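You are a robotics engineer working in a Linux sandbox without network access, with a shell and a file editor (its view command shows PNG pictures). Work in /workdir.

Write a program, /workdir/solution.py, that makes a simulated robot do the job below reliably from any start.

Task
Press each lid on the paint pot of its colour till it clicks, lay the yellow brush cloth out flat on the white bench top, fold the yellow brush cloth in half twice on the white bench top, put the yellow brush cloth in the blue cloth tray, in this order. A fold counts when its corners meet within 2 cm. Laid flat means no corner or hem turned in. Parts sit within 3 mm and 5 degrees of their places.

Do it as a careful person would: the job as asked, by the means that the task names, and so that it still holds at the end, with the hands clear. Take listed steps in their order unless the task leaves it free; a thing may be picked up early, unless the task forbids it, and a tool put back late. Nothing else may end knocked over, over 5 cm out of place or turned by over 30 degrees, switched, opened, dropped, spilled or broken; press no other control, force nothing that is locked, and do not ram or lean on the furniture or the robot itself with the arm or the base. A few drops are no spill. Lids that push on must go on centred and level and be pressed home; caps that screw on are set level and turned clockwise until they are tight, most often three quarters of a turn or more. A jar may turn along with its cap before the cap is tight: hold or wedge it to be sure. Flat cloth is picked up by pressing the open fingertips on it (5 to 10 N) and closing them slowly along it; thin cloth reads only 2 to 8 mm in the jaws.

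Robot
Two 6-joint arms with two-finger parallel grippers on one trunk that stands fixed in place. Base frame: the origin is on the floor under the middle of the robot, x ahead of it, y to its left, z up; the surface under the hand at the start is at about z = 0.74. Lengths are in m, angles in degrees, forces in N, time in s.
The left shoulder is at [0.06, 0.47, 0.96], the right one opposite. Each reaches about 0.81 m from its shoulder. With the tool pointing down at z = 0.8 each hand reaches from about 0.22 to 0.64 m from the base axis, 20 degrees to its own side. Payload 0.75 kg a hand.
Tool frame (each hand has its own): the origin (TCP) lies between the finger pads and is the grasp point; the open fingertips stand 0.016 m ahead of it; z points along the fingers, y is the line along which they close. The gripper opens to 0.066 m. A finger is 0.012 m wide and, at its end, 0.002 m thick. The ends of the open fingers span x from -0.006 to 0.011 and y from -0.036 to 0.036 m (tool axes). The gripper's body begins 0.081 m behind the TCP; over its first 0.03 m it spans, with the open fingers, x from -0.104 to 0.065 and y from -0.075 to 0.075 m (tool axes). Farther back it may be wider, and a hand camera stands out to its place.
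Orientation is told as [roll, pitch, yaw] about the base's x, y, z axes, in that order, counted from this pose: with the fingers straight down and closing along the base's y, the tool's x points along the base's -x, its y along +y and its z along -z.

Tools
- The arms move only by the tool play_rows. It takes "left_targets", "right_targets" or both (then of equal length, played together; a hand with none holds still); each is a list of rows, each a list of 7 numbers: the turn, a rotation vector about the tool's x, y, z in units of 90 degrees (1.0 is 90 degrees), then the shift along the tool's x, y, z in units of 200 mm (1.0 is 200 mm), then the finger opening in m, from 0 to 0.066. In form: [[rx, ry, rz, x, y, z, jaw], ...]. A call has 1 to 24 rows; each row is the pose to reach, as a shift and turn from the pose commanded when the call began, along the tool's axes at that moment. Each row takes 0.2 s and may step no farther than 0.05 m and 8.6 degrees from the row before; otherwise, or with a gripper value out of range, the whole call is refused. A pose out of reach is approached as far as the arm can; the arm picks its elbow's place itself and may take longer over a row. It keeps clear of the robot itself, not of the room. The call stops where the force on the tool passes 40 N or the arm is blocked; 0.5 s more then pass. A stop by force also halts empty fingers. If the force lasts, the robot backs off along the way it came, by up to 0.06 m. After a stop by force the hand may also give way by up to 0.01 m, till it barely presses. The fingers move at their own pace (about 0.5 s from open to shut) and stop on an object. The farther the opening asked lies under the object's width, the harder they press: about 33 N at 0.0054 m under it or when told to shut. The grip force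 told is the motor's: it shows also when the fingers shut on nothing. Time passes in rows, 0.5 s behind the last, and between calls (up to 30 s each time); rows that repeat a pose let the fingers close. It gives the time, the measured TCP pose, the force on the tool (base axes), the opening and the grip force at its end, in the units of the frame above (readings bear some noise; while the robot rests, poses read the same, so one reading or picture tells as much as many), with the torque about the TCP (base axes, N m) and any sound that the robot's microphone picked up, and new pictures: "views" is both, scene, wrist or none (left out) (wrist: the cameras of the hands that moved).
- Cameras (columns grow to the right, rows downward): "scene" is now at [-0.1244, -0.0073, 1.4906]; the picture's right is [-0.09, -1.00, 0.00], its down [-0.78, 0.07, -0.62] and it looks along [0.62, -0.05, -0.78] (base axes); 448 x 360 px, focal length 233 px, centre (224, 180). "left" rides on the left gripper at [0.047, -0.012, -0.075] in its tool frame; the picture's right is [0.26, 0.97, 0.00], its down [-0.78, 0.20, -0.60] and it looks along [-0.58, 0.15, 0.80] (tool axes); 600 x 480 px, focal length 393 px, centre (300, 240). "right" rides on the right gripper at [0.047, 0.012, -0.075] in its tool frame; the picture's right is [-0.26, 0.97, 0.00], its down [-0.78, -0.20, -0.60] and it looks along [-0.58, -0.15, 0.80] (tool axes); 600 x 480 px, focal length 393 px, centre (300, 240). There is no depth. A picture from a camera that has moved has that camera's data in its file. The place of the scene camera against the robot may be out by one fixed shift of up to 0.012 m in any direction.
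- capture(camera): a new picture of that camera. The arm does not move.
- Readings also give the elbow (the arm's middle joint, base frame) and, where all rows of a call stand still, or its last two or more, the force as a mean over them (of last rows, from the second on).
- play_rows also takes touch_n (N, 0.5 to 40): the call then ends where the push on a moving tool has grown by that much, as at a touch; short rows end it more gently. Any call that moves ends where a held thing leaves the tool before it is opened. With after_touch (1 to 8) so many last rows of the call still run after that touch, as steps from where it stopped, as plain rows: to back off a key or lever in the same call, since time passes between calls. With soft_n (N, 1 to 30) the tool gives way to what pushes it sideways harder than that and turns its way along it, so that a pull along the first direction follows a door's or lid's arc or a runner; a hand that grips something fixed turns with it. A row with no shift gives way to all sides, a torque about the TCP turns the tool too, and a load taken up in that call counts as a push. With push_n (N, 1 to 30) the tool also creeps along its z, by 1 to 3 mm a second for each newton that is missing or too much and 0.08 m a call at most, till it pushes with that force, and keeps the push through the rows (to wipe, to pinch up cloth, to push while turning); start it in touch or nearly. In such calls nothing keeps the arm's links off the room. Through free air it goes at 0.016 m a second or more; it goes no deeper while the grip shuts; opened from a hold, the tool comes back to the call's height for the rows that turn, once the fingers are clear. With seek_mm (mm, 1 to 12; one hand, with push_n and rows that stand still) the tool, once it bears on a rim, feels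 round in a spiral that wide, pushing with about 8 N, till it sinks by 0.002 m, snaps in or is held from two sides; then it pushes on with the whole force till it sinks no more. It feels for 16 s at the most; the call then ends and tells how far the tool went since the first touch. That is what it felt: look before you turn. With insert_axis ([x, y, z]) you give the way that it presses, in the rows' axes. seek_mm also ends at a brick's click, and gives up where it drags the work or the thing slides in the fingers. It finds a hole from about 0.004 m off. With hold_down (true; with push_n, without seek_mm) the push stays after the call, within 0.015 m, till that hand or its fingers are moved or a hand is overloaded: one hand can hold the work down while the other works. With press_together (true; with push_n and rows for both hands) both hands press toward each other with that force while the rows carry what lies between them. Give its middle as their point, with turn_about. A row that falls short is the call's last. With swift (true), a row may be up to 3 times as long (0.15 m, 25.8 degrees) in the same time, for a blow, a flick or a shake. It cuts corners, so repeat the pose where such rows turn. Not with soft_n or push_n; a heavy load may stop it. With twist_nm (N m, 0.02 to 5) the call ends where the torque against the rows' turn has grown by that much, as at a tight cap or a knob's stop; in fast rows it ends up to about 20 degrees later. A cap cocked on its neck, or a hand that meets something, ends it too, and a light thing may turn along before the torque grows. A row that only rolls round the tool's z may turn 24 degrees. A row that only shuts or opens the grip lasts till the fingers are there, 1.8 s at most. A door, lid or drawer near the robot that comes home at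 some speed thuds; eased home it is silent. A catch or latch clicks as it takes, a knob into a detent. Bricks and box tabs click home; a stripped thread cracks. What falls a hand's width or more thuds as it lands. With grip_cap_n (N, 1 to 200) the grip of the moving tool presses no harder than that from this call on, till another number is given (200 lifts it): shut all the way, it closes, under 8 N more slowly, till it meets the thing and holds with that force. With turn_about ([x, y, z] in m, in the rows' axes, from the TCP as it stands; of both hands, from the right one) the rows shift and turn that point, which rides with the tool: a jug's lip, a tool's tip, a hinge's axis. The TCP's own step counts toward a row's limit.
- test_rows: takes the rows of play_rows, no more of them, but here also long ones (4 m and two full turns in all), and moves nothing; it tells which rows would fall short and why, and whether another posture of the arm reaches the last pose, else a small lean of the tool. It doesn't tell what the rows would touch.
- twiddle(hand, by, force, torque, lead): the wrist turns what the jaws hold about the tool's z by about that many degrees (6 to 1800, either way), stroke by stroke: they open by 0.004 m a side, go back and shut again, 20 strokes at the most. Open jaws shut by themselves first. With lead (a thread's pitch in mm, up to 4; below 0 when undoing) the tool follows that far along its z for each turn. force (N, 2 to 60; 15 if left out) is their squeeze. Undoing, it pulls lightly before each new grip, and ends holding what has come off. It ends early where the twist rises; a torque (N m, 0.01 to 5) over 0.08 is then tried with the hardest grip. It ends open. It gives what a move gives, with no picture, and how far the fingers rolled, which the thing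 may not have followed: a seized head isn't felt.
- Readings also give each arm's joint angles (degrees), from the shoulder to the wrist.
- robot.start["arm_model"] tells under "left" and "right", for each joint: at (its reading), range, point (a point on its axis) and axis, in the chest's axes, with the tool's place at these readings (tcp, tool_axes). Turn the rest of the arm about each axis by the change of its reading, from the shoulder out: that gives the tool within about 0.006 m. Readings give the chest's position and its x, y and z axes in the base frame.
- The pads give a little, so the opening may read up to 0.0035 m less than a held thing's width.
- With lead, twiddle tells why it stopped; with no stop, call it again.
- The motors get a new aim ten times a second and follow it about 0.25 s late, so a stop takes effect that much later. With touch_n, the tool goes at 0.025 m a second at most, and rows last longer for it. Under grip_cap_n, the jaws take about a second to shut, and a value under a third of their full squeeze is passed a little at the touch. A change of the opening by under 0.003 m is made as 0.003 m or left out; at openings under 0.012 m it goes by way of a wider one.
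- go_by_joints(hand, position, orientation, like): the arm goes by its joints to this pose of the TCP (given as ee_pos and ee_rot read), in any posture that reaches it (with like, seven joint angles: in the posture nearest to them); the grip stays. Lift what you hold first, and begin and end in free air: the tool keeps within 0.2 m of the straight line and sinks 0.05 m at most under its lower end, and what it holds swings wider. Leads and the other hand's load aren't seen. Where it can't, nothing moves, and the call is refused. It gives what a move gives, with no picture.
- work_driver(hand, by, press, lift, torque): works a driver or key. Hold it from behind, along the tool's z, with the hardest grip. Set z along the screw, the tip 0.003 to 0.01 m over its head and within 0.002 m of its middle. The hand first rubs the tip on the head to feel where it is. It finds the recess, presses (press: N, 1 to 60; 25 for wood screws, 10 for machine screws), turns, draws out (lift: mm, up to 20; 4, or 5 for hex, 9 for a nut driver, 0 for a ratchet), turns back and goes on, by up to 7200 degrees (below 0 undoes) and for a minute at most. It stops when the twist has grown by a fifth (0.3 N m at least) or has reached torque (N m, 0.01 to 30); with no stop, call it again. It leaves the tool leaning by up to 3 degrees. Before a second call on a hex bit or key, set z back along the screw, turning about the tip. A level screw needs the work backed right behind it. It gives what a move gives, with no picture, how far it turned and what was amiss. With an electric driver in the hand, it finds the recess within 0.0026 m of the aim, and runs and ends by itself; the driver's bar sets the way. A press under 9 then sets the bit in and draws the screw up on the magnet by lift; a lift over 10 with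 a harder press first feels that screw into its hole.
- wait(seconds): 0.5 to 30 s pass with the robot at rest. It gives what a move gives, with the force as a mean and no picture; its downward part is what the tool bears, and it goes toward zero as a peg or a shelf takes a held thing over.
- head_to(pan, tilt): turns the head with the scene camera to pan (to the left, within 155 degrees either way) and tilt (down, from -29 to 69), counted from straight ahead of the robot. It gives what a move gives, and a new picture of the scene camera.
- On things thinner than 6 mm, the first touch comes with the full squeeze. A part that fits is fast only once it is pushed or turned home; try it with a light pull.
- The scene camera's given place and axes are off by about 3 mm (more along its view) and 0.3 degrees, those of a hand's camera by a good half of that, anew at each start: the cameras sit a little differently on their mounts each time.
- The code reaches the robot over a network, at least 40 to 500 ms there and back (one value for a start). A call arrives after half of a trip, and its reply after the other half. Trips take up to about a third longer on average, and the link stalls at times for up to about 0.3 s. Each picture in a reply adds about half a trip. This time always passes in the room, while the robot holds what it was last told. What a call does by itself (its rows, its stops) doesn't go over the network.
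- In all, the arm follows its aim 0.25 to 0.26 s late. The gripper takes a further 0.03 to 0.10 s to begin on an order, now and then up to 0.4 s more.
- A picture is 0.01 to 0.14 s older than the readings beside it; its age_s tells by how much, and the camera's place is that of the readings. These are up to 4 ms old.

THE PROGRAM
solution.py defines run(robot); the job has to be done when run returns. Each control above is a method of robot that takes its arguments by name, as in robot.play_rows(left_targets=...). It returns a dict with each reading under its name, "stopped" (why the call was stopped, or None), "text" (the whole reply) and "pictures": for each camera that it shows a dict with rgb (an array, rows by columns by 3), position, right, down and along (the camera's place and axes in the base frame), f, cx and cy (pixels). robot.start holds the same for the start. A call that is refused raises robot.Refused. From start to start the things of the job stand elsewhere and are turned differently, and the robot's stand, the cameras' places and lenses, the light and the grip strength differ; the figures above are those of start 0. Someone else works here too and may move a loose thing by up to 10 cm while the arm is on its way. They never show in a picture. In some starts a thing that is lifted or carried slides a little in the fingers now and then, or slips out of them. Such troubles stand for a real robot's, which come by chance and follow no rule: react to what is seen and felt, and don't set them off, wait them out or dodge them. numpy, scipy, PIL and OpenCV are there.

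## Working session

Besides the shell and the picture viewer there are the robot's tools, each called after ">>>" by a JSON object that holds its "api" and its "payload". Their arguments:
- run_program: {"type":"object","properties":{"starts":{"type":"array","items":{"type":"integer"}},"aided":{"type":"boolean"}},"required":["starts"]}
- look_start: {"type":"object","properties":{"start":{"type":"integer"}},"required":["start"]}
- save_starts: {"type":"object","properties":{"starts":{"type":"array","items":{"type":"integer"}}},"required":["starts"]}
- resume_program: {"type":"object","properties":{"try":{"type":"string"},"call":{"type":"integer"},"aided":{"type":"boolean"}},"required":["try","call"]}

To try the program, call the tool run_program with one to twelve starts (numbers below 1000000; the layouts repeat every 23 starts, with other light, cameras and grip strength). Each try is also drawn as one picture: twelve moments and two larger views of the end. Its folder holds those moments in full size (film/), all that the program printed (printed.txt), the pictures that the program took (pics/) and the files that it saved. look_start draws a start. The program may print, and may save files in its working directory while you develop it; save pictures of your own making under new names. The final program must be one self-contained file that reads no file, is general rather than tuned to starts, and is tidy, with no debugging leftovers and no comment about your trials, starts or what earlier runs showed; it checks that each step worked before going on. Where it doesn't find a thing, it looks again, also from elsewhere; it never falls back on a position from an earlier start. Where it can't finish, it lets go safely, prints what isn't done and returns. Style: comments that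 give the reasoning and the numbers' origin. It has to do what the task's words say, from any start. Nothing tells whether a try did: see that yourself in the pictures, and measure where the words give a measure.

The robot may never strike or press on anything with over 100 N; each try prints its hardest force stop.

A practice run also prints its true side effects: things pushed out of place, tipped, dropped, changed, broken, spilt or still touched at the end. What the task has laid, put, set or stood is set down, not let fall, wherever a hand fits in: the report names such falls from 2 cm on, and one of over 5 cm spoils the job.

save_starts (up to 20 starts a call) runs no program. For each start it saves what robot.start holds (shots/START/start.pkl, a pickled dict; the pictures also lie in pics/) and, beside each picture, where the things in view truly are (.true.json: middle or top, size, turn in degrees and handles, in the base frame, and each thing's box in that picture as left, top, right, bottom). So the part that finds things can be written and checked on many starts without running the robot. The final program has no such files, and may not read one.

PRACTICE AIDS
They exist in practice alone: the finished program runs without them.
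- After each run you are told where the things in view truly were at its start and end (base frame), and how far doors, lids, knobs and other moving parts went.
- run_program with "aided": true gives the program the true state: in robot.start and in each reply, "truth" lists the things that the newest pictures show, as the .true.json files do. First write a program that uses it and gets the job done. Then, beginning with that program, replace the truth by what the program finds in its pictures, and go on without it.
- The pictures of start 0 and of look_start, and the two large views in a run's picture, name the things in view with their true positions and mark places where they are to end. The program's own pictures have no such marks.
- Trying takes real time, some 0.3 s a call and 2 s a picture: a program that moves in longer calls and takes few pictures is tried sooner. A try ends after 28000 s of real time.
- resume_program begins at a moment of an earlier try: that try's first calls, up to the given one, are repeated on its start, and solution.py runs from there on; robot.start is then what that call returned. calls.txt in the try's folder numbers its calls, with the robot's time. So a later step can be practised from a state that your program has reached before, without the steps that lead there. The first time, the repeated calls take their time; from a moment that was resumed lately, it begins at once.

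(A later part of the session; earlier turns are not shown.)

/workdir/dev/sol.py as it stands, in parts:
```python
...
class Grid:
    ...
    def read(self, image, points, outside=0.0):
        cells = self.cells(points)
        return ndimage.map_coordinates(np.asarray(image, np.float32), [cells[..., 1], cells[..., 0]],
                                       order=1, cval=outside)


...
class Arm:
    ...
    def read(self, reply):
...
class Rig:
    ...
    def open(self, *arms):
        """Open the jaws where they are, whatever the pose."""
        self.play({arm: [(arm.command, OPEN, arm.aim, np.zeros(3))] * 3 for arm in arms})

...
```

>>> {"api": "run_program", "payload": {"starts": [23,24,25,28,29,32,34,35,37,38,39,45], "aided": true}}

```text
start 23: the program ran to its end; ended at 623 s after 353 calls; force stops 0; side effects: cloth tray was pushed out of place; brush cloth is still touched; picture: runs/058_start23/film.png
truly, at the start (base frame, m): paint pot strip middle [0.441, 0.382, 0.765], turned -73.0 degrees; blue pot lid middle [0.354, 0.2, 0.754], turned 95.0 degrees; green pot lid middle [0.365, 0.109, 0.754], turned -119.0 degrees; red pot lid middle [0.316, 0.373, 0.751], turned 53.0 degrees; black pot lid middle [0.347, 0.267, 0.754], turned 95.0 degrees; yellow brush cloth middle [0.495, -0.048, 0.763], its own corners [[0.417, -0.129, 0.741], [0.49, -0.067, 0.741], [0.587, 0.026, 0.747], [0.415, -0.086, 0.757]], 22% lying open; white bench top top [0.6, -0.23, 0.74], turned -90.0 degrees; cloth tray top [0.457, -0.447, 0.744], turned -116.0 degrees; paint pot board middle [0.395, 0.238, 0.744], turned -85.0 degrees
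truly, at the end (base frame, m): paint pot strip middle [0.441, 0.382, 0.765], turned -73.0 degrees; blue pot lid middle [0.354, 0.2, 0.754], turned 95.0 degrees; green pot lid middle [0.364, 0.109, 0.754], turned -120.0 degrees; red pot lid middle [0.316, 0.373, 0.751], turned 53.0 degrees; black pot lid middle [0.347, 0.267, 0.754], turned 95.0 degrees; yellow brush cloth middle [0.49, -0.017, 0.745], its own corners [[0.549, -0.105, 0.776], [0.564, -0.099, 0.762], [0.562, -0.111, 0.742], [0.557, -0.115, 0.741]], 26% lying open; white bench top top [0.6, -0.23, 0.74], turned -90.0 degrees; cloth tray top [0.42, -0.486, 0.744], turned -51.0 degrees; paint pot board middle [0.395, 0.238, 0.744], turned -85.0 degrees; small green canvas middle [0.891, 0.27, 0.748], turned -176.0 degrees; blue cloth tray middle [0.42, -0.486, 0.752], turned -51.0 degrees
dev time cap

start 24: the program ran to its end; ended at 727 s after 357 calls; force stops 0; side effects: none; picture: runs/058_start24/film.png
truly, at the start (base frame, m): paint pot strip middle [0.415, 0.245, 0.766], turned -88.0 degrees; blue pot lid middle [0.326, 0.188, 0.754], turned 130.0 degrees; green pot lid middle [0.283, 0.111, 0.751], turned -8.0 degrees; red pot lid middle [0.313, 0.384, 0.751], turned 33.0 degrees; black pot lid middle [0.302, 0.278, 0.754], turned 169.0 degrees; yellow brush cloth middle [0.441, -0.131, 0.762], its own corners [[0.371, -0.217, 0.745], [0.437, -0.145, 0.741], [0.508, -0.043, 0.741], [0.352, -0.172, 0.753]], 21% lying open; white bench top top [0.6, -0.23, 0.74], turned -90.0 degrees; cloth tray top [0.461, -0.383, 0.744], turned -103.0 degrees; paint pot board middle [0.37, 0.243, 0.744], turned -88.0 degrees; blue cloth tray middle [0.461, -0.383, 0.752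], turned -103.0 degrees
truly, at the end (base frame, m): paint pot strip middle [0.415, 0.245, 0.766], turned -88.0 degrees; blue pot lid middle [0.326, 0.188, 0.754], turned 130.0 degrees; green pot lid middle [0.284, 0.112, 0.751], turned -4.0 degrees; red pot lid middle [0.313, 0.384, 0.751], turned 33.0 degrees; black pot lid middle [0.302, 0.278, 0.754], turned 169.0 degrees; yellow brush cloth middle [0.467, -0.398, 0.747], its own corners [[0.579, -0.377, 0.756], [0.585, -0.372, 0.749], [0.589, -0.376, 0.748], [0.586, -0.379, 0.745]], 27% lying open; white bench top top [0.6, -0.23, 0.74], turned -90.0 degrees; cloth tray top [0.459, -0.386, 0.744], turned -103.0 degrees; blue cloth tray middle [0.459, -0.386, 0.752], turned -103.0 degrees; paint pot board middle [0.37, 0.243, 0.744], turned -88.0 degrees

start 25: the program ran to its end; ended at 539 s after 317 calls; force stops 0; side effects: none; picture: runs/058_start25/film.png
truly, at the start (base frame, m): paint pot strip middle [0.428, 0.344, 0.766], turned -94.0 degrees; blue pot lid middle [0.278, 0.209, 0.754], turned 9.0 degrees; green pot lid middle [0.33, 0.284, 0.754], turned 89.0 degrees; red pot lid middle [0.317, 0.375, 0.753], turned -51.0 degrees; black pot lid middle [0.385, 0.122, 0.754], turned 164.0 degrees; yellow brush cloth middle [0.47, -0.113, 0.763], its own corners [[0.386, -0.194, 0.742], [0.472, -0.141, 0.741], [0.557, -0.053, 0.741], [0.376, -0.109, 0.75]], 23% lying open; white bench top top [0.6, -0.23, 0.74], turned -90.0 degrees; cloth tray top [0.418, -0.507, 0.744], turned -78.0 degrees; paint pot board middle [0.361, 0.234, 0.744], turned -96.0 degrees
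truly, at the end (base frame, m): paint pot strip middle [0.428, 0.344, 0.766], turned -94.0 degrees; blue pot lid middle [0.278, 0.209, 0.754], turned 9.0 degrees; green pot lid middle [0.33, 0.284, 0.754], turned 89.0 degrees; red pot lid middle [0.317, 0.375, 0.753], turned -51.0 degrees; black pot lid middle [0.385, 0.122, 0.754], turned 164.0 degrees; yellow brush cloth middle [0.413, -0.498, 0.748], its own corners [[0.486, -0.403, 0.752], [0.476, -0.398, 0.747], [0.485, -0.398, 0.747], [0.485, -0.4, 0.745]], 26% lying open; white bench top top [0.6, -0.23, 0.74], turned -90.0 degrees; cloth tray top [0.418, -0.51, 0.744], turned -77.0 degrees; blue cloth tray middle [0.418, -0.51, 0.752], turned -77.0 degrees; paint pot board middle [0.361, 0.234, 0.744], turned -96.0 degrees

start 28: the program ran to its end; ended at 657 s after 367 calls; force stops 0; side effects: cloth tray was pushed out of place; picture: runs/058_start28/film.png
truly, at the start (base frame, m): paint pot strip middle [0.426, 0.234, 0.766], turned -88.0 degrees; blue pot lid middle [0.309, 0.18, 0.754], turned 90.0 degrees; green pot lid middle [0.31, 0.107, 0.752], turned 35.0 degrees; red pot lid middle [0.35, 0.344, 0.754], turned 146.0 degrees; black pot lid middle [0.335, 0.264, 0.754], turned 92.0 degrees; yellow brush cloth middle [0.437, -0.137, 0.761], its own corners [[0.36, -0.217, 0.749], [0.459, -0.159, 0.741], [0.505, -0.061, 0.741], [0.34, -0.154, 0.746]], 23% lying open; white bench top top [0.6, -0.23, 0.74], turned -90.0 degrees; cloth tray top [0.449, -0.436, 0.744], turned -90.0 degrees; paint pot board middle [0.381, 0.232, 0.744], turned -88.0 degrees
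truly, at the end (base frame, m): paint pot strip middle [0.426, 0.234, 0.766], turned -88.0 degrees; blue pot lid middle [0.309, 0.18, 0.754], turned 90.0 degrees; green pot lid middle [0.31, 0.107, 0.752], turned 35.0 degrees; red pot lid middle [0.35, 0.344, 0.754], turned 146.0 degrees; black pot lid middle [0.335, 0.264, 0.754], turned 92.0 degrees; yellow brush cloth middle [0.421, -0.48, 0.749], its own corners [[0.462, -0.368, 0.751], [0.457, -0.361, 0.751], [0.456, -0.365, 0.749], [0.46, -0.368, 0.747]], 26% lying open; white bench top top [0.6, -0.23, 0.74], turned -90.0 degrees; cloth tray top [0.419, -0.488, 0.744], turned -51.0 degrees; paint pot board middle [0.381, 0.232, 0.744], turned -88.0 degrees; blue cloth tray middle [0.419, -0.488, 0.752], turned -51.0 degrees
dev time cap

start 29: the program ran to its end; ended at 0 s after 0 calls; force stops 0; side effects: none; picture: runs/058_start29/film.png
truly, at the start (base frame, m): paint pot strip middle [0.396, 0.243, 0.766], turned -87.0 degrees; blue pot lid middle [0.308, 0.204, 0.754], turned 93.0 degrees; green pot lid middle [0.315, 0.095, 0.751], turned -37.0 degrees; red pot lid middle [0.278, 0.362, 0.754], turned 68.0 degrees; black pot lid middle [0.304, 0.272, 0.754], turned 93.0 degrees; yellow brush cloth middle [0.481, -0.093, 0.763], its own corners [[0.381, -0.157, 0.75], [0.492, -0.104, 0.741], [0.528, -0.017, 0.741], [0.378, -0.1, 0.741]], 22% lying open; white bench top top [0.6, -0.23, 0.74], turned -90.0 degrees; paint pot board middle [0.351, 0.24, 0.744], turned -87.0 degrees
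truly, at the end (base frame, m): paint pot strip middle [0.396, 0.243, 0.766], turned -87.0 degrees; blue pot lid middle [0.308, 0.204, 0.754], turned 93.0 degrees; green pot lid middle [0.315, 0.095, 0.751], turned -37.0 degrees; red pot lid middle [0.278, 0.362, 0.754], turned 68.0 degrees; black pot lid middle [0.304, 0.272, 0.754], turned 93.0 degrees; yellow brush cloth middle [0.481, -0.093, 0.763], its own corners [[0.381, -0.157, 0.75], [0.492, -0.104, 0.741], [0.528, -0.017, 0.741], [0.378, -0.1, 0.741]], 22% lying open; white bench top top [0.6, -0.23, 0.74], turned -90.0 degrees; paint pot board middle [0.351, 0.24, 0.744], turned -87.0 degrees
KeyError: 'cloth tray'

start 32: the program ran to its end; ended at 538 s after 237 calls; force stops 0; side effects: cloth tray was pushed out of place; brush cloth is still touched; picture: runs/058_start32/film.png
truly, at the start (base frame, m): paint pot strip middle [0.409, 0.333, 0.766], turned -92.0 degrees; blue pot lid middle [0.3, 0.222, 0.754], turned -128.0 degrees; green pot lid middle [0.293, 0.149, 0.752], turned -167.0 degrees; red pot lid middle [0.287, 0.357, 0.751], turned 94.0 degrees; black pot lid middle [0.34, 0.294, 0.754], turned 90.0 degrees; yellow brush cloth middle [0.452, -0.033, 0.764], its own corners [[0.368, -0.106, 0.741], [0.451, -0.045, 0.741], [0.52, 0.058, 0.741], [0.35, -0.055, 0.741]], 20% lying open; white bench top top [0.6, -0.23, 0.74], turned -90.0 degrees; cloth tray top [0.421, -0.414, 0.744], turned -85.0 degrees; paint pot board middle [0.385, 0.26, 0.744], turned -90.0 degrees
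truly, at the end (base frame, m): paint pot strip middle [0.409, 0.333, 0.766], turned -92.0 degrees; blue pot lid middle [0.3, 0.222, 0.754], turned -128.0 degrees; green pot lid middle [0.293, 0.149, 0.752], turned -167.0 degrees; red pot lid middle [0.287, 0.357, 0.751], turned 94.0 degrees; black pot lid middle [0.34, 0.294, 0.754], turned 90.0 degrees; yellow brush cloth middle [0.452, -0.108, 1.206], its own corners [[0.477, -0.24, 1.043], [0.461, 0.055, 1.11], [0.454, 0.052, 1.314], [0.461, -0.174, 1.239]], 16% lying open; white bench top top [0.6, -0.23, 0.74], turned -90.0 degrees; cloth tray top [0.433, -0.483, 0.744], turned -51.0 degrees
dev time cap

start 34: the program ran to its end; ended at 591 s after 321 calls; force stops 1, the hardest at 40 N; side effects: none; picture: runs/058_start34/film.png
truly, at the start (base frame, m): paint pot strip middle [0.423, 0.255, 0.766], turned 89.0 degrees; blue pot lid middle [0.281, 0.1, 0.751], turned -78.0 degrees; green pot lid middle [0.353, 0.101, 0.754], turned -89.0 degrees; red pot lid middle [0.311, 0.375, 0.751], turned 111.0 degrees; black pot lid middle [0.284, 0.267, 0.754], turned -50.0 degrees; yellow brush cloth middle [0.457, -0.088, 0.762], its own corners [[0.377, -0.17, 0.745], [0.474, -0.104, 0.741], [0.532, -0.009, 0.741], [0.395, -0.103, 0.761]], 24% lying open; white bench top top [0.6, -0.23, 0.74], turned -90.0 degrees; cloth tray top [0.46, -0.425, 0.744], turned -93.0 degrees; paint pot board middle [0.358, 0.237, 0.744], turned -82.0 degrees
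truly, at the end (base frame, m): paint pot strip middle [0.423, 0.255, 0.766], turned 89.0 degrees; blue pot lid middle [0.281, 0.1, 0.751], turned -78.0 degrees; green pot lid middle [0.353, 0.101, 0.754], turned -89.0 degrees; red pot lid middle [0.311, 0.375, 0.751], turned 111.0 degrees; black pot lid middle [0.284, 0.267, 0.754], turned -50.0 degrees; yellow brush cloth middle [0.47, -0.417, 0.749], its own corners [[0.553, -0.335, 0.75], [0.56, -0.327, 0.75], [0.563, -0.342, 0.747], [0.562, -0.344, 0.745]], 26% lying open; white bench top top [0.6, -0.23, 0.74], turned -90.0 degrees; cloth tray top [0.461, -0.425, 0.744], turned -92.0 degrees; blue cloth tray middle [0.461, -0.425, 0.752], turned -92.0 degrees; paint pot board middle [0.358, 0.237, 0.744], turned -82.0 degrees

start 35: the program ran to its end; ended at 679 s after 323 calls; force stops 0; side effects: none; picture: runs/058_start35/film.png
truly, at the start (base frame, m): paint pot strip middle [0.413, 0.337, 0.766], turned 93.0 degrees; blue pot lid middle [0.344, 0.267, 0.754], turned 39.0 degrees; green pot lid middle [0.356, 0.13, 0.754], turned -127.0 degrees; red pot lid middle [0.277, 0.351, 0.754], turned 132.0 degrees; black pot lid middle [0.45, 0.157, 0.754], turned -163.0 degrees; yellow brush cloth middle [0.444, -0.067, 0.758], its own corners [[0.359, -0.143, 0.741], [0.433, -0.084, 0.741], [0.505, 0.021, 0.741], [0.309, -0.038, 0.741]], 27% lying open; white bench top top [0.6, -0.23, 0.74], turned -90.0 degrees; cloth tray top [0.441, -0.393, 0.744], turned -83.0 degrees; paint pot board middle [0.362, 0.25, 0.744], turned -86.0 degrees; blue cloth tray middle [0.441, -0.393, 0.752], turned -83.0 degrees
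truly, at the end (base frame, m): paint pot strip middle [0.413, 0.337, 0.766], turned 93.0 degrees; blue pot lid middle [0.344, 0.267, 0.754], turned 39.0 degrees; green pot lid middle [0.356, 0.13, 0.754], turned -127.0 degrees; red pot lid middle [0.277, 0.351, 0.754], turned 132.0 degrees; black pot lid middle [0.45, 0.157, 0.754], turned -163.0 degrees; yellow brush cloth middle [0.438, -0.385, 0.749], its own corners [[0.526, -0.301, 0.755], [0.517, -0.299, 0.756], [0.517, -0.296, 0.747], [0.52, -0.3, 0.745]], 26% lying open; white bench top top [0.6, -0.23, 0.74], turned -90.0 degrees; cloth tray top [0.44, -0.398, 0.744], turned -82.0 degrees; blue cloth tray middle [0.44, -0.398, 0.752], turned -82.0 degrees; paint pot board middle [0.362, 0.25, 0.744], turned -86.0 degrees

start 37: the program ran to its end; ended at 640 s after 342 calls; force stops 0; side effects: cloth tray was pushed out of place; picture: runs/058_start37/film.png
truly, at the start (base frame, m): paint pot strip middle [0.447, 0.351, 0.766], turned 83.0 degrees; blue pot lid middle [0.34, 0.212, 0.754], turned 90.0 degrees; green pot lid middle [0.341, 0.144, 0.754], turned 90.0 degrees; red pot lid middle [0.447, 0.161, 0.754], turned 44.0 degrees; black pot lid middle [0.34, 0.28, 0.754], turned 90.0 degrees; yellow brush cloth middle [0.505, -0.092, 0.765], its own corners [[0.442, -0.18, 0.744], [0.517, -0.102, 0.741], [0.56, -0.021, 0.741], [0.42, -0.057, 0.741]], 20% lying open; white bench top top [0.6, -0.23, 0.74], turned -90.0 degrees; cloth tray top [0.419, -0.444, 0.744], turned -104.0 degrees; paint pot board middle [0.385, 0.246, 0.744], turned -90.0 degrees
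truly, at the end (base frame, m): paint pot strip middle [0.447, 0.351, 0.766], turned 83.0 degrees; blue pot lid middle [0.34, 0.212, 0.754], turned 90.0 degrees; green pot lid middle [0.341, 0.144, 0.754], turned 90.0 degrees; red pot lid middle [0.447, 0.161, 0.754], turned 44.0 degrees; black pot lid middle [0.34, 0.28, 0.754], turned 90.0 degrees; yellow brush cloth middle [0.398, -0.091, 0.742], its own corners [[0.489, -0.231, 0.756], [0.493, -0.229, 0.752], [0.499, 0.053, 0.741], [0.495, 0.055, 0.751]], 53% lying open; white bench top top [0.6, -0.23, 0.74], turned -90.0 degrees; cloth tray top [0.425, -0.486, 0.744], turned -51.0 degrees; paint pot board middle [0.385, 0.246, 0.744], turned -90.0 degrees; blue cloth tray middle [0.425, -0.486, 0.752], turned -51.0 degrees
dev time cap

start 38: the program ran to its end; ended at 572 s after 341 calls; force stops 0; side effects: none; picture: runs/058_start38/film.png
truly, at the start (base frame, m): paint pot strip middle [0.457, 0.332, 0.764], turned 96.0 degrees; blue pot lid middle [0.271, 0.199, 0.753], turned -78.0 degrees; green pot lid middle [0.344, 0.153, 0.754], turned 94.0 degrees; red pot lid middle [0.329, 0.351, 0.754], turned 130.0 degrees; black pot lid middle [0.316, 0.268, 0.754], turned 91.0 degrees; yellow brush cloth middle [0.457, -0.088, 0.762], its own corners [[0.377, -0.17, 0.745], [0.474, -0.104, 0.741], [0.532, -0.009, 0.741], [0.395, -0.103, 0.761]], 24% lying open; white bench top top [0.6, -0.23, 0.74], turned -90.0 degrees; cloth tray top [0.429, -0.403, 0.744], turned -100.0 degrees; paint pot board middle [0.361, 0.235, 0.744], turned -89.0 degrees
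truly, at the end (base frame, m): paint pot strip middle [0.457, 0.332, 0.764], turned 96.0 degrees; blue pot lid middle [0.271, 0.199, 0.753], turned -78.0 degrees; green pot lid middle [0.344, 0.153, 0.754], turned 94.0 degrees; red pot lid middle [0.329, 0.351, 0.754], turned 130.0 degrees; black pot lid middle [0.316, 0.268, 0.754], turned 91.0 degrees; yellow brush cloth middle [0.429, -0.402, 0.747], its own corners [[0.531, -0.358, 0.755], [0.538, -0.348, 0.748], [0.546, -0.351, 0.748], [0.538, -0.351, 0.745]], 27% lying open; white bench top top [0.6, -0.23, 0.74], turned -90.0 degrees; cloth tray top [0.427, -0.405, 0.744], turned -98.0 degrees; blue cloth tray middle [0.427, -0.405, 0.752], turned -98.0 degrees; paint pot board middle [0.361, 0.235, 0.744], turned -89.0 degrees

start 39: the program ran to its end; ended at 676 s after 293 calls; force stops 0; side effects: cloth tray was pushed out of place; brush cloth is still touched; picture: runs/058_start39/film.png
truly, at the start (base frame, m): paint pot strip middle [0.462, 0.214, 0.764], turned -90.0 degrees; blue pot lid middle [0.333, 0.217, 0.754], turned 61.0 degrees; green pot lid middle [0.388, 0.369, 0.754], turned -153.0 degrees; red pot lid middle [0.294, 0.376, 0.752], turned 138.0 degrees; black pot lid middle [0.325, 0.297, 0.754], turned 12.0 degrees; yellow brush cloth middle [0.457, -0.088, 0.762], its own corners [[0.377, -0.17, 0.745], [0.474, -0.104, 0.741], [0.532, -0.009, 0.741], [0.395, -0.103, 0.761]], 24% lying open; white bench top top [0.6, -0.23, 0.74], turned -90.0 degrees; cloth tray top [0.439, -0.505, 0.744], turned -104.0 degrees; paint pot board middle [0.364, 0.241, 0.744], turned -86.0 degrees
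truly, at the end (base frame, m): paint pot strip middle [0.462, 0.214, 0.764], turned -90.0 degrees; blue pot lid middle [0.333, 0.217, 0.754], turned 61.0 degrees; red pot lid middle [0.294, 0.376, 0.752], turned 138.0 degrees; black pot lid middle [0.325, 0.297, 0.754], turned 12.0 degrees; yellow brush cloth middle [0.464, -0.012, 1.18], its own corners [[0.452, -0.029, 1.388], [0.468, -0.088, 1.092], [0.424, 0.025, 0.959], [0.451, -0.034, 1.109]], 10% lying open; white bench top top [0.6, -0.23, 0.74], turned -90.0 degrees; cloth tray top [0.435, -0.486, 0.744], turned -51.0 degrees; paint pot board middle [0.364, 0.241, 0.744], turned -86.0 degrees
dev time cap

start 45: the program ran to its end; ended at 648 s after 333 calls; force stops 0; side effects: cloth tray was pushed out of place; brush cloth is still touched; picture: runs/058_start45/film.png
truly, at the start (base frame, m): paint pot strip middle [0.456, 0.234, 0.764], turned -81.0 degrees; blue pot lid middle [0.317, 0.209, 0.754], turned 94.0 degrees; green pot lid middle [0.362, 0.108, 0.752], turned -127.0 degrees; red pot lid middle [0.307, 0.344, 0.754], turned 94.0 degrees; black pot lid middle [0.278, 0.139, 0.753], turned -110.0 degrees; yellow brush cloth middle [0.457, -0.088, 0.762], its own corners [[0.377, -0.17, 0.745], [0.474, -0.104, 0.741], [0.532, -0.009, 0.741], [0.395, -0.103, 0.761]], 24% lying open; white bench top top [0.6, -0.23, 0.74], turned -90.0 degrees; cloth tray top [0.421, -0.439, 0.744], turned -94.0 degrees; paint pot board middle [0.359, 0.246, 0.744], turned -86.0 degrees; blue cloth tray middle [0.421, -0.439, 0.752], turned -94.0 degrees
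truly, at the end (base frame, m): paint pot strip middle [0.456, 0.234, 0.764], turned -81.0 degrees; blue pot lid middle [0.317, 0.209, 0.754], turned 94.0 degrees; green pot lid middle [0.362, 0.108, 0.752], turned -127.0 degrees; red pot lid middle [0.307, 0.344, 0.754], turned 94.0 degrees; black pot lid middle [0.278, 0.139, 0.753], turned -110.0 degrees; yellow brush cloth middle [0.517, -0.165, 0.745], its own corners [[0.648, -0.193, 0.741], [0.602, -0.194, 0.746], [0.615, -0.208, 0.741], [0.616, -0.22, 0.743]], 29% lying open; white bench top top [0.6, -0.23, 0.74], turned -90.0 degrees; cloth tray top [0.436, -0.483, 0.744], turned -52.0 degrees; paint pot board middle [0.359, 0.246, 0.744], turned -86.0 degrees; blue cloth tray middle [0.436, -0.483, 0.752], turned -52.0 degrees
dev time cap
```

```bash
cd /workdir; cat > dev/s1.py <<'EOF'
import re,sys,glob
for f in sorted(glob.glob(f'/workdir/runs/{sys.argv[1]}_start*/log.txt'),key=lambda f:int(re.search(r'start(\d+)',f)[1])):
    out=[]; last=''
    for l in open(f).read().split('\n'):
        t=re.match(r'\[\d+ (\d+)/(\d+)\]',l); l=re.sub(r'^\[.*?\] ','',l); l=re.sub(r' open 0.*','',l); l=re.sub(r'\s+',' ',l)
        if l.startswith('PINCH take_edge'): last=l[16:]
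        elif l.startswith('VARIANT'): out.append('\n   @%s %s'%(t[1],l[-22:]))
        elif l.startswith('F1 fold_first'): out.append('F1 '+re.search(r'max (\S+)',l)[1])
        elif l.startswith(('F2 fold_second','F2 put_in')): out.append(last+l[l.index(' ',4):].split(' at ')[0].replace('[ ','['))
        elif l.startswith('F2 turn_to') or l.startswith('F2 restored'): out.append(l[3:7]+' '+re.search(r'max (\S+)',l)[1])
        elif l.startswith(('SETBACK','Error','REFUSED')): out.append('!'+l[8:50])
        elif l.startswith(('INTRAY','CORNERS')): out.append(l)
        elif l.startswith(('end','RESTORED')): out.append('%s %s/%s'%(l[:4],t[1],t[2]))
    print(re.search(r'start(\d+)',f)[1],' | '.join(out))
EOF
python3 dev/s1.py 058
```

```text
23 !the hands would touch each other keep_apar | 
   @515 0 [0.03, 0.035, 0.022] | F1 17/27 | end, 622/1501
24 
   @416 1 [0.045, 0.065, 0.04] | F1 14/20 | [4.3, 7.4] [5 2] [1 8] [-4 2] z [1 3 4 10] max 9/11 | turn 10/12 | [6.2] [2 4] [-3 6] [-6 0] z [5 8 9 16] max 9/12 | INTRAY [209. 150.] yaw 28 inside 0.005 seams 2 | rest 10/13 | REST 726/1427 | end, 726/1427
25 
   @290 2 [0.03, 0.035, 0.022] | F1 12/19 | [4.6, 4.2] [4 3] [-3 8] [3 2] z [1 3 3 8] max 9/10 | turn 9/10 | [4.6] [1 2] [-7 6] [1 -2] z [5 7 7 12] max 11/12 | INTRAY [150. 215.] yaw -45 inside 0.021 seams 19 | rest 11/12 | REST 539/1162 | end, 539/1162
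28 
   @444 5 [0.045, 0.065, 0.04] | F1 11/14 | [5.2, 7] [3 5] [6 10] [4 3] z [2 5 7 10] max 11/12 | turn 11/12 | end, 657/1500
29 end, 0/0
32 end, 538/1508
34 
   @318 1 [0.03, 0.035, 0.022] | F1 5/11 | [3.2, 5.4] [6 0] [8 13] [3 5] z [1 2 5 6] max 16/16 | turn 15/16 | !stopped in row 5 (right hand): the force o | [4.9] [2 2] [1 16] [-8 9] z [5 7 10 10] max 16/17 | INTRAY [157. 205.] yaw -41 inside 0.011 seams 0 | rest 17/18 | REST 591/1265 | end, 591/1265
35 
   @365 2 [0.045, 0.065, 0.04] | F1 15/16 | [5.6, 2.6] [0 5] [-2 5] [2 4] z [1 3 11 12] max 5/12 | turn 6/12 | [6.3] [-2 4] [-3 1] [6 -3] z [5 7 16 15] max 10/13 | INTRAY [203. 156.] yaw 44 inside 0.028 seams 160 | rest 10/13 | REST 679/1335 | end, 679/1335
37 
   @347 4 [0.03, 0.035, 0.022] | F1 34/38 | !the corners of a fold don't meet check_fol | !bad fold 1 _run_code<_run_module_as_main | 
   @598 4 [0.045, 0.065, 0.04] | end, 640/1502
38 
   @317 5 [0.045, 0.065, 0.04] | F1 13/14 | [5.3, 7.5] [11 -1] [6 0] [5 -4] z [1 2 3 6] max 11/11 | turn 11/11 | [3] [8 2] [-1 3] [-7 -7] z [5 8 8 15] max 17/18 | INTRAY [207. 151.] yaw 36 inside 0.034 seams 62 | rest 17/18 | REST 572/1251 | end, 572/1251
39 !the cloth doesn't lie flat spread<_run_cod | end, 676/1505
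45 
   @460 2 [0.045, 0.065, 0.04] | F1 12/15 | [3.9, 3.1] [11 -6] [3 35] [-27 1] z [1 4 1 5] max 46/46 | !the corners of a fold don't meet check_fol | end, 648/1502
```

```bash
cd /workdir; cat src/60_unfold.py src/70_flat.py
```

```text
# ---------------------------------------------------------------- from a heap to the corners of a short side

TAIL_LEVEL = 0.89                      # a level hand at this height clears the pots
HANG = np.array([0.45, -0.03, 1.37])   # both hands reach under this, and the cloth hangs free
DIAGONAL = 0.41                        # opposite corners hang 0.43 m or more apart, neighbours 0.39 at most
# Ways to offer the jaws to a hanging corner. They grip only over the last 2.5 cm of the fingers.
OFFERS = ((0, 0.016, 0.025), (40, 0.014, 0.033), (0, 0.006, 0.038), (-30, 0.014, 0.033))


def corner_grips(arm, tip, inward):
    """The poses that close along a corner's diagonal, the outer finger on its very tip."""
    point = tip + (OPEN / 2 + 0.004) * inward
    outward = arm.outward(point)
    yaw = outward + wrap(bearing(inward) + 90 - outward, 180)
    return grips(arm, point, yaw + np.array([0, 15, -15, 30, -30]))


def pick_up(rig, outline, room, tip_number):
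    """Pinch the heap at one of its sharpest tips, which mostly are corners of the cloth. Layers that were
    folded together hang together, though; without a `tip_number` the top one alone is pinched, lightly
    and well inside. Returns the arm that holds it."""
    inner = outline.points[np.argsort(-outline.depth)[:2000:200]]
    places = [(point - OPEN / 2 * way, way) for point in inner for way in (outline.ahead, outline.across)]
    force, raised = 4.0, LAYER * min(1 / outline.share - 1, 3)
    if tip_number is not None:
        places, force, raised = outline.tips()[tip_number:2] + places, 7.0, 0.0
    holds = ((arm, pose) for tip, inward in places for arm in (rig.arms if tip[1] > 0.03 else rig.arms[::-1])
             for pose in itertools.islice(corner_grips(arm, tip, inward), 1)
             if room.is_clear(pose[0] + np.outer(np.linspace(-0.035, 0.035, 5), pose[1][:, 1])))
    for arm, (position, axes) in itertools.islice(holds, 4):
        park(rig, rig.other(arm))
        pinch(rig, {arm: (position + raised * UP, axes)}, force)
        if holding(arm):
            return arm
    raise Setback("the cloth can't be pinched up")


def sight_tail(rig, arm):
    """The line from this hand's camera to the lowest cloth that shows, or None; and whether
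    the cloth ends there, rather than behind a finger or at the picture's edge."""
    picture = rig.look(arm)
    pixels = np.argwhere(largest(cloth_pixels(picture)[0]))[:, ::-1]
    if len(pixels) < 300:
        return None, False
    rays = unit(picture.rays(pixels))
    lowest = rays[:, 2] < rays[:, 2].min() + 0.004
    u, v = pixels[lowest].mean(0).round().astype(int)
    covered = grow(np.pad(picture.hidden(), 1, constant_values=1), 5)[v + 1, u + 1]
    return (picture.position, unit(rays[lowest].mean(0))), not covered


def tail_view(arm, tail, aside):
    """The pose from which the camera, under the fingers, is level with `tail`."""
    aside *= -arm.sign
    return tail - 0.19 * heading(arm.outward(tail) + aside), facing(arm, tail, 68, aside)


def meeting_point(lines, top):
    """Where the lines of sight meet; if they don't tell, straight under `top`."""
    across = [np.eye(3) - np.outer(ray, ray) for _, ray in lines] + [0.002 * np.diag([1, 1, 0])]
    through = [origin for origin, _ in lines] + [top]
    return np.linalg.solve(sum(across), sum(a @ p for a, p in zip(across, through)))


def hang(rig, arm, height):
    position = at_height(HANG, height)
    rig.go(arm, position, facing(arm, position), speed=0.2)
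    still_held(arm)


def find_tail(rig, holder, aside):
    """Bring the lowest point of the cloth that hangs from `holder` level with the other hand's
    camera, and sight it from two sides."""
    arm = rig.other(holder)
    for _ in range(5):
        line = sight_tail(rig, arm)[0]
        if line is None:   # a short tail hangs above the picture
            hang(rig, holder, max(holder.position[2] - 0.13, 1.02))
            continue
        tail = meeting_point([line], holder.position)
        hang(rig, holder, np.clip(holder.position[2] + TAIL_LEVEL - tail[2], 1.02, HANG[2]))
        lines = []
        for angle in (0, aside) if aside else (28, 0):
            rig.go(arm, *tail_view(arm, at_height(tail, TAIL_LEVEL), angle))
            line, whole = sight_tail(rig, arm)
            lines += [line] * whole
        if len(lines) == 2:
            return meeting_point(lines, holder.position)
    raise Setback("the hanging cloth isn't seen")


def take_tail(rig, holder, aside, within, overlap):
    """With the other hand, grip the lowest point of the cloth that hangs from `holder`: `within` behind
    the fingertips and `overlap` past them. Returns how far that point is from the holder's fingertips."""
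    arm, tail = rig.other(holder), find_tail(rig, holder, aside)
    length = norm(tail - holder.position)
    if tail[2] < TAIL_LEVEL - 0.04:
        raise Setback("the cloth hangs too low")
    # Fingers that come from the side push the cloth away, so it is lowered in between them.
    way = heading(arm.outward(tail) - arm.sign * aside)
    under = tail - 0.022 * UP + within * way
    rig.move({arm: [Way(under - 0.12 * way, facing(arm, tail, 80, -arm.sign * aside), OPEN), Way(under)]})
    rig.shift(holder, -(0.022 + overlap) * UP, speed=0.1)
    rig.go(arm, jaw=0.0)
    return length


def side_by_side(rig, holder, length, lane):
    """Bring up the hand that has just taken the tail, with slack in the cloth."""
    arm, half = rig.other(holder), np.clip(0.35 * length, 0.045, 0.105)
    places = {hand: np.array([HANG[0], lane + hand.sign * half, 1.03]) for hand in rig.arms}
    rig.move({arm: [Way(places[arm], facing(arm, places[arm], 80))],
              holder: [Way(places[holder] + half * UP, facing(holder, places[holder]))]}, 0.2)
    return places


def leave_to(rig, arm):
    """Let go with the other hand, and hang the cloth up."""
    other = rig.other(arm)
    still_held(arm)
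    rig.go(other, jaw=OPEN)
    rig.go(other, [0.36, 0.3 * other.sign, 1.2], tool_axes(), speed=0.2)
    if arm.aimed[0][2] < 1.1:   # still level, as it took the tail
        rig.swing(arm, arm.aimed[0] + 0.15 * UP, facing(arm, arm.aimed[0], 20))
    hang(rig, arm, HANG[2])
    park(rig, other)


def hand_over(rig, holder, length, lane):
    """Leave the cloth to the hand that has taken its tail."""
    arm = rig.other(holder)
    places = side_by_side(rig, holder, length, lane)
    if length > 0.27:
        # Cloth that falls on the pots snags there, so it is let go of high up, if it is
        # long enough for the other hand to turn its fingers down first.
        rig.swing(arm, places[arm] + 0.12 * UP, facing(arm, places[arm], 20))
        rig.move({hand: [Way(places[hand] + 0.3 * UP, facing(hand, places[hand]))] for hand in rig.arms}, 0.2)
    leave_to(rig, arm)


def jolt(rig, arm):
    """Shake loose the layers that cling to each other."""
    with suppress(Setback):   # near the end of its reach the arm may fall behind, which does no harm
        rig.move({arm: [Way(HANG - depth * UP) for depth in (0.15, 0.01) * 3]}, speed=0.7, swift=True)
    hang(rig, arm, HANG[2])


def hold_diagonal(rig, holder, lane):
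    """From a hold anywhere on the cloth to two opposite corners: the lowest point of a hanging
    cloth is a corner, and the lowest under a corner is the opposite one. Returns their distance."""
    rig.rise(holder, 1.0)
    hang(rig, holder, HANG[2])
    # The first hold may be on an edge, from which the cloth hangs almost as long as from a corner.
    for enough in [DIAGONAL + 0.03] + [DIAGONAL] * 5:
        arm = rig.other(holder)
        jolt(rig, holder)
        view = tail_view(arm, at_height(HANG, TAIL_LEVEL + 0.025), 0)
        rig.swing(arm, *view)   # the wrist has to bend the other way, which it can only by its joints
        rig.wait()
        for aside, within, overlap in OFFERS:
            length = take_tail(rig, holder, aside, within, overlap)
            if holding(arm, 0.0006):
                break
            rig.move({arm: [Way(jaw=OPEN), Way(*tail_view(arm, arm.aimed[0] + 0.04 * UP, aside)), Way(*view)]})
            rig.shift(holder, 0.05 * UP)
        else:
            raise Setback("the hanging corner escapes the fingers")
        if length > enough:
            places = side_by_side(rig, holder, length, lane)
            rig.swing(arm, places[arm] + 0.12 * UP, facing(arm, places[arm], 20))
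            still_held(*rig.arms)
            return length
        hand_over(rig, holder, length, lane)
        holder = arm
    raise Setback("no two opposite corners were found")


def shake(rig, middle, apart, give, roll=0.0):
    slack, taut = (middle, abreast(rig, apart - give, 25, roll)), (middle, abreast(rig, apart, 25, roll))
    lead(rig, taut)
    lead(rig, slack, taut, slack, taut, speed=0.7, swift=True)
    still_held(*rig.arms)


def lay_flaps(rig, length, lane):
    """The other two corners hang from the stretched diagonal as flaps. Trail them onto the bench.
    Returns the tip of the left one, which shares a short side with the left hand, and the way into it."""
    taut = abreast(rig, length)
    for _ in range(3):
        shake(rig, [0.4, lane, 1.06], length + 0.005, 0.2)
        lead(rig, ([0.28, lane, 1.01], taut), ([0.52, lane, 0.84], taut))
        still_held(*rig.arms)
        points = spots(largest(cloth_plan([rig.look()])[0]))
        # By the cloth's proportions it lies 0.085 m left of the middle and trails by 0.1 m or more.
        flap = points[(abs(points[:, 1] - lane - 0.085) < 0.055) & (points[:, 0] < 0.5)]
        if len(flap) > 500:
            return tip_of(flap, -AHEAD)
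    raise Setback("the cloth's free corners don't hang down")


def hold_short_side(rig, length, lane):
    """From the diagonal to the two ends of a short side."""
    tip, inward = lay_flaps(rig, length, lane)
    arm = rig.right
    # The corner that is let go of goes away from the flap, so as not to fall on it.
    rig.shift(arm, 0.06 * AHEAD + 0.06 * LEFT - 0.02 * UP)
    lift_off(rig, arm, jaw=OPEN)
    rig.go(rig.left, axes=side_on(rig.left, 35))
    for _ in range(3):
        position, axes = first(corner_grips(arm, tip, inward))
        rig.travel(arm, position - 0.15 * axes[:, 2] + 0.05 * axes[:, 0], axes, OVER_ALL, OPEN)
        points = spots(cloth_plan([rig.look(arm)])[0])
        points = points[norm(points - tip) < 0.08]
        if len(points) < 100:
            raise Setback("a corner isn't where it was")
        tip, inward = tip_of(points, -inward)
        pinch(rig, {arm: first(corner_grips(arm, tip, inward))})
        if holding(arm, 0.0006):
            break
    still_held(*rig.arms)


# ---------------------------------------------------------------- laying the cloth flat

BENCH_EDGE = 0.21   # x of the bench's front edge
NEAR_EDGE = 0.272   # where the cloth's near edge is laid
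HELD_UP = 0.4       # x at which it is held up
ROLLS = (0, 90, 180, -60)   # of the left hand; rolled farther, it couldn't lay the cloth down


def stretch(rig, middle, roll):
    """Draw the hands apart till the cloth between them is taut; the soft wrists then give by
    about 3 mm for each newton. Returns their distance."""
    for apart in np.arange(0.18, SHORT, 0.025):
        lead(rig, (middle, abreast(rig, apart, 25, roll)), speed=0.2)
        span = norm(rig.left.position - rig.right.position)
        if span < apart - 0.008:
            break
    return span + 0.01


def pull_open(rig, lane, roll):
    """Stretch the held side high up, and shake down what lies over it. Returns the hands' distance."""
    apart = stretch(rig, [HELD_UP, lane, 1.2], roll)
    shake(rig, [HELD_UP, lane, 1.2], apart + 0.01, 0.11, roll)
    return apart


def hanging_widths(rig, lane):
    """The widths of the cloth that is held up, from 0.1 to 0.28 m under the hands."""
    rig.wait(1)
    picture = rig.look()
    ys, zs = np.meshgrid(lane + np.arange(-0.25, 0.25, 0.002), np.arange(0.92, 1.1, 0.01))
    pixels = picture.pixels(np.dstack([np.full_like(ys, HELD_UP), ys, zs])).astype(np.float32)
    cloth = cv2.remap(largest(cloth_pixels(picture)[0]).astype(np.float32), pixels, None, cv2.INTER_LINEAR)
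    return cloth.sum(1) * 0.002


def hold_up(rig, lane):
    """Hold up the side that the hands have by its ends. A corner that is held twisted wraps 5 cm or more of
    its side round, so the left hand is rolled till the sheet shows its width. Returns the hands'
    distance and that roll, or None if the sheet stays narrow."""
    lead(rig, ([HELD_UP, lane, 0.98], abreast(rig, 0.18, 25)), speed=0.2)
    for roll in ROLLS:
        apart = pull_open(rig, lane, roll)
        widths = hanging_widths(rig, lane)
        if widths.min() > SHORT - 0.044:
            return apart, roll
        if np.median(widths) < 0.6 * SHORT:   # short or pointed: these aren't the ends of a short side
            break
    return None


def hold_open(rig, holder, lane):
    """From any hold to the whole sheet hanging by a short side; where that fails, the search begins
    anew from the right hand's corner. Returns the hands' distance and the left one's roll."""
    for _ in range(4):
        hold_short_side(rig, hold_diagonal(rig, holder, lane), lane)
        hold = hold_up(rig, lane)
        if hold:
            return hold
        lead(rig, ([HANG[0], lane, 1.32], abreast(rig, 0.2, 25)), speed=0.2)
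        holder = rig.right
        leave_to(rig, holder)
    raise Setback("the cloth doesn't hang open")


def lay_out(rig, lane, apart, roll):
    """Lay the hanging cloth from far to near, and let go of it at the bench's edge."""
    stance = abreast(rig, apart, 15, max(roll, 0))   # rolled the other way, the hand would meet the trunk
    lay(rig, stance, [0.675, lane], [0.27, lane], LONG - 0.05)
    lead(rig, ([0.232, lane, BENCH_Z + 0.02], turned(stance, turn(np.radians(28) * LEFT))), speed=0.08)
    lift_off(rig, *rig.arms, jaw=OPEN)


def take_near_end(rig, outline):
    """Pinch the hem at both near corners, the outer finger just on the cloth."""
    along = unit(outline.corner(-1, 1) - outline.corner(-1, -1))
    inward = np.cross(along, UP)
    points = {arm: outline.corner(-1, arm.sign) + (OPEN / 2 + 0.003) * inward - arm.sign * 0.014 * along
              for arm in rig.arms}
    deeper = max(0.0, ROBOT_FRONT + 0.078 - min(point[0] for point in points.values()))
    pinch(rig, {arm: grip_along(arm, points[arm] + deeper * inward, inward) for arm in rig.arms})
    still_held(*rig.arms)


def across_at(outline, x):
    """For each side, points of the cloth at this x, from its edge to its middle."""
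    ys = outline.points[(abs(outline.points[:, 0] - x) < PLAN.step) & (outline.depth > 0.02), 1]
    if not len(ys):
        raise Setback("the cloth doesn't reach the bench's edge")
    return {1: np.linspace([x, ys.max(), 0], [x, ys.mean() + 0.06, 0], 4),
            -1: np.linspace([x, ys.min(), 0], [x, ys.mean() - 0.06, 0], 4)}


def hang_over_edge(rig, outline, room):
    """Slide the near end over the bench's edge, where it hangs out straight. Two thirds of the
    cloth's length stay on top and hold it there. Returns how far it was moved."""
    far = min(outline.corner(1, side)[0] for side in (1, -1))
    total = max(far - (BENCH_EDGE + 2 / 3 * LONG), 0.0)
    count, moved = int(np.ceil(total / 0.1)), 0.0
    for _ in range(count):   # a longer piece would ruck up ahead of the fingers
        step = total / count
        points = across_at(outline, BENCH_EDGE + 0.02 + step + moved)
        drag(rig, {arm: stroke(arm, room, [(point + (farther - moved) * AHEAD, point + (farther - moved - step) * AHEAD)
                                           for farther in (0, 0.025, 0.05) for point in points[arm.sign]])
                   for arm in rig.arms})
        moved += step
    return moved


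def draw_back(rig, outline, room, moved):
    """Draw the cloth by its far corners to its place in the lane."""
    tips, lane = {side: outline.corner(1, side) - moved * AHEAD for side in (1, -1)}, room.lane
    along = unit(tips[1] - tips[-1])
    half = min(norm(tips[1] - tips[-1]), SHORT) / 2 + 0.009   # the soft arms then keep the far hem taut
    places = [*itertools.product((0.025, 0.05, 0.08), (0.03, 0.045, 0.06, 0.08, 0.1)), (0.025, 0.15), (0.025, 0.2)]
    drag(rig, {arm: stroke(arm, room, [(tips[arm.sign] + back * np.cross(UP, along) - arm.sign * inset * along,
                                        np.array([NEAR_EDGE + LONG - back, lane + arm.sign * (half - inset), 0]))
                                       for inset, back in places])
               for arm in rig.arms})


def is_ready(outline, lane):
    """Whether it lies flat, and in its place in the lane."""
    off = outline.points.mean(0)[:2] - [NEAR_EDGE + LONG / 2, lane]
    room_for_hands = min(outline.corner(-1, side)[0] for side in (1, -1)) > ROBOT_FRONT + 0.072
    return outline.is_flat() and abs(outline.yaw) < 8 and norm(off) < 0.035 and room_for_hands


def straighten(rig, outline, room):
    """Hang the rumpled near end over the edge and draw it back; once more if it alone is still at fault."""
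    for _ in range(2):
        draw_back(rig, outline, room, hang_over_edge(rig, outline, room))
        outline = look_at_cloth(rig, room.lane)
        if outline.is_flat() or not outline.whole_end(1):
            break
    return outline


def spread(rig, room, attempt, layered):
    """One go at laying the cloth flat from however it lies. Returns its outline.

    Laid down by a short side, the trailing end comes out straight and the held end rumpled; that one is
    then straightened over the bench's edge. A corner that was held twisted leaves a flap along the side;
    for that the cloth is taken by its near end and laid again. Creases that outlast this call for a new start."""
    lane = room.lane
    outline = look_at_cloth(rig, lane)
    if not outline.is_flat() or attempt % 3 == 2:
        holder = pick_up(rig, outline, room, None if layered or attempt % 4 == 2 else int(attempt % 4 == 3))
        hold = hold_open(rig, holder, lane)
        for relays_left in (1, 0):
            lay_out(rig, lane, *hold)
            outline = look_at_cloth(rig, lane)
            if outline.share < 0.72:   # a flap this wide doesn't hang out
                break
            outline = straighten(rig, outline, room)
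            if outline.is_flat() or not relays_left or outline.width(-1) < SHORT - 0.04:
                break
            take_near_end(rig, outline)
            hold = hold_up(rig, lane) or (pull_open(rig, lane, 0), 0)
    for _ in range(2):
        if outline.is_flat() and not is_ready(outline, lane):
            draw_back(rig, outline, room, 0.0)
            outline = look_at_cloth(rig, lane)
    if not is_ready(outline, lane):
        raise Setback("the cloth doesn't lie flat")
    return outline
```

```bash
cd /workdir && for s in 23 32 39; do echo "== $s"; grep -E "HUNG|SETBACK|OUT|TAIL|PICK|PINCH|LAY" runs/058_start$s/log.txt | sed -E 's/^\[[0-9]+ ([0-9]+)\/[0-9]+\]/\1/; s/ +/ /g; s/ top 0.*//' | cut -c1-135 | head -48; done
```

```text
== 23
119 OUT spread: share 0.19 [169. 143.] yaw 6 gaps 3 34 12 1 open 0.22 d [ 96. 135. 205. 46. 230. 79.]
137 PINCH pick_up [2.2]
137 PICK 0 share 0.19 w 2.2
170 TAIL right 0 0.399 w 2.2 0.4
190 TAIL right 40 0.397 w 2.2 1.4
232 PINCH hold_short_side [2.2]
245 HUNG roll 0 min 224 med 226 bot 212 dx -2 w [2.2, 2.2]
259 HUNG roll 90 min 236 med 249 bot 220 dx -31 w [2.2, 2.2]
270 HUNG roll 180 min 176 med 194 bot 87 dx -6 w [2.2, 2.2]
289 HUNG roll -60 min 272 med 275 bot 258 dx -12 w [2.2, 2.2]
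289 LAY w [2.2, 2.2]
314 OUT spread:lay_out share 0.77 [349. 275.] yaw 7 gaps 13 15 7 42 open 0.81 d [334. 244. 214. 206. 392. 291.]
325 SETBACK the hands would touch each other keep_apart<move<hover<drag<draw_back
347 OUT spread:put_down share 0.65 [297. 269.] yaw 5 gaps 1 17 6 27 open 0.7 d [336. 277. 252. 203. 411. 314.]
364 PINCH pick_up [1.8]
364 PICK 0 share 0.65 w 1.8
398 TAIL left 0 0.436 w 1.8 1.8
435 PINCH hold_short_side [2.5]
451 HUNG roll 0 min 283 med 287 bot 284 dx -23 w [1.8, 2.5]
451 LAY w [1.8, 2.5]
476 OUT spread:lay_out share 0.91 [385. 290.] yaw -4 gaps 31 1 8 3 open 0.92 d [391. 239. 386. 293. 490. 448.]
515 OUT straighten:draw_back share 0.99 [413. 295.] yaw -1 gaps 11 1 9 3 FLAT open 1 d [409. 280. 411. 293. 506. 494.]
532 PINCH take_edge [2.9, 2.2]
574 OUT fold_first:fold_first share 0.50 [206. 297.] yaw -5 gaps 3 6 5 3 seams 11 open 0.51 d [ 27. 278. 3. 292. 294. 277.]
596 OUT turn_half_fold:turn_half_fold share 0.50 [297. 205.] yaw 4 gaps 6 4 4 3 seams 516 open 0.51 d [ 26. 278. 5. 292. 293. 277.]
612 PINCH take_edge [4.7, 2.9]
== 32
150 OUT spread: share 0.17 [176. 119.] yaw 6 gaps 5 12 10 7 open 0.2 d [103. 124. 204. 54. 224. 101.]
178 PINCH pick_up [2.6]
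178 PICK 0 share 0.17 w 2.6
224 TAIL left 0 0.389 w 2.4 1.9
276 PINCH hold_short_side [2.2]
294 HUNG roll 0 min 0 med 250 bot 241 dx 1 w [1.9, 2.2]
312 HUNG roll 90 min 0 med 304 bot 373 dx 24 w [1.9, 2.2]
328 HUNG roll 180 min 0 med 300 bot 361 dx -1 w [1.9, 2.2]
351 HUNG roll -60 min 5 med 237 bot 367 dx -10 w [1.9, 2.2]
405 TAIL left 0 0.357 w 2.2 1.9
450 PINCH hold_short_side [2.4]
471 HUNG roll 0 min 0 med 343 bot 366 dx 5 w [1.9, 2.4]
490 HUNG roll 90 min 3 med 338 bot 360 dx 48 w [1.9, 2.4]
508 HUNG roll 180 min 13 med 283 bot 298 dx -110 w [1.9, 2.4]
534 HUNG roll -60 min 60 med 334 bot 348 dx -67 w [1.9, 2.4]
== 39
149 OUT spread: share 0.23 [187. 158.] yaw 11 gaps 2 21 18 40 open 0.24 d [117. 111. 167. 71. 224. 81.]
178 PINCH pick_up [1.7]
178 PICK 0 share 0.23 w 1.7
219 TAIL left 0 0.411 w 1.7 1.7
262 PINCH hold_short_side [2.3]
279 HUNG roll 0 min 89 med 129 bot 114 dx -20 w [1.7, 2.3]
333 TAIL left 0 0.443 w 2.3 1.5
388 PINCH hold_short_side [2.1]
406 HUNG roll 0 min 278 med 284 bot 273 dx -25 w [1.5, 2.1]
406 LAY w [1.5, 2.1]
435 OUT spread:lay_out share 0.88 [373. 291.] yaw -1 gaps 2 9 41 6 open 0.91 d [334. 250. 360. 279. 469. 398.]
476 OUT straighten:draw_back share 0.98 [416. 296.] yaw 12 gaps 8 6 44 2 open 0.99 d [363. 250. 412. 285. 498. 439.]
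510 PINCH take_near_end [2.1, 2.9]
530 HUNG roll 0 min 289 med 291 bot 277 dx -33 w [2.1, 2.9]
530 LAY w [2.1, 2.9]
559 OUT spread:lay_out share 0.90 [370. 294.] yaw -1 gaps 8 1 39 7 open 0.89 d [309. 250. 346. 288. 459. 383.]
601 OUT straighten:draw_back share 0.91 [379. 297.] yaw 11 gaps 3 6 42 3 open 0.91 d [298. 251. 343. 290. 451. 382.]
601 SETBACK the cloth doesn't lie flat spread<_run_code<_run_module_as_main
626 OUT spread:put_down share 0.91 [379. 299.] yaw 11 gaps 4 6 44 3 open 0.91 d [298. 251. 343. 290. 451. 382.]
654 PINCH pick_up [3.6]
654 PICK 0 share 0.91 w 3.6
```

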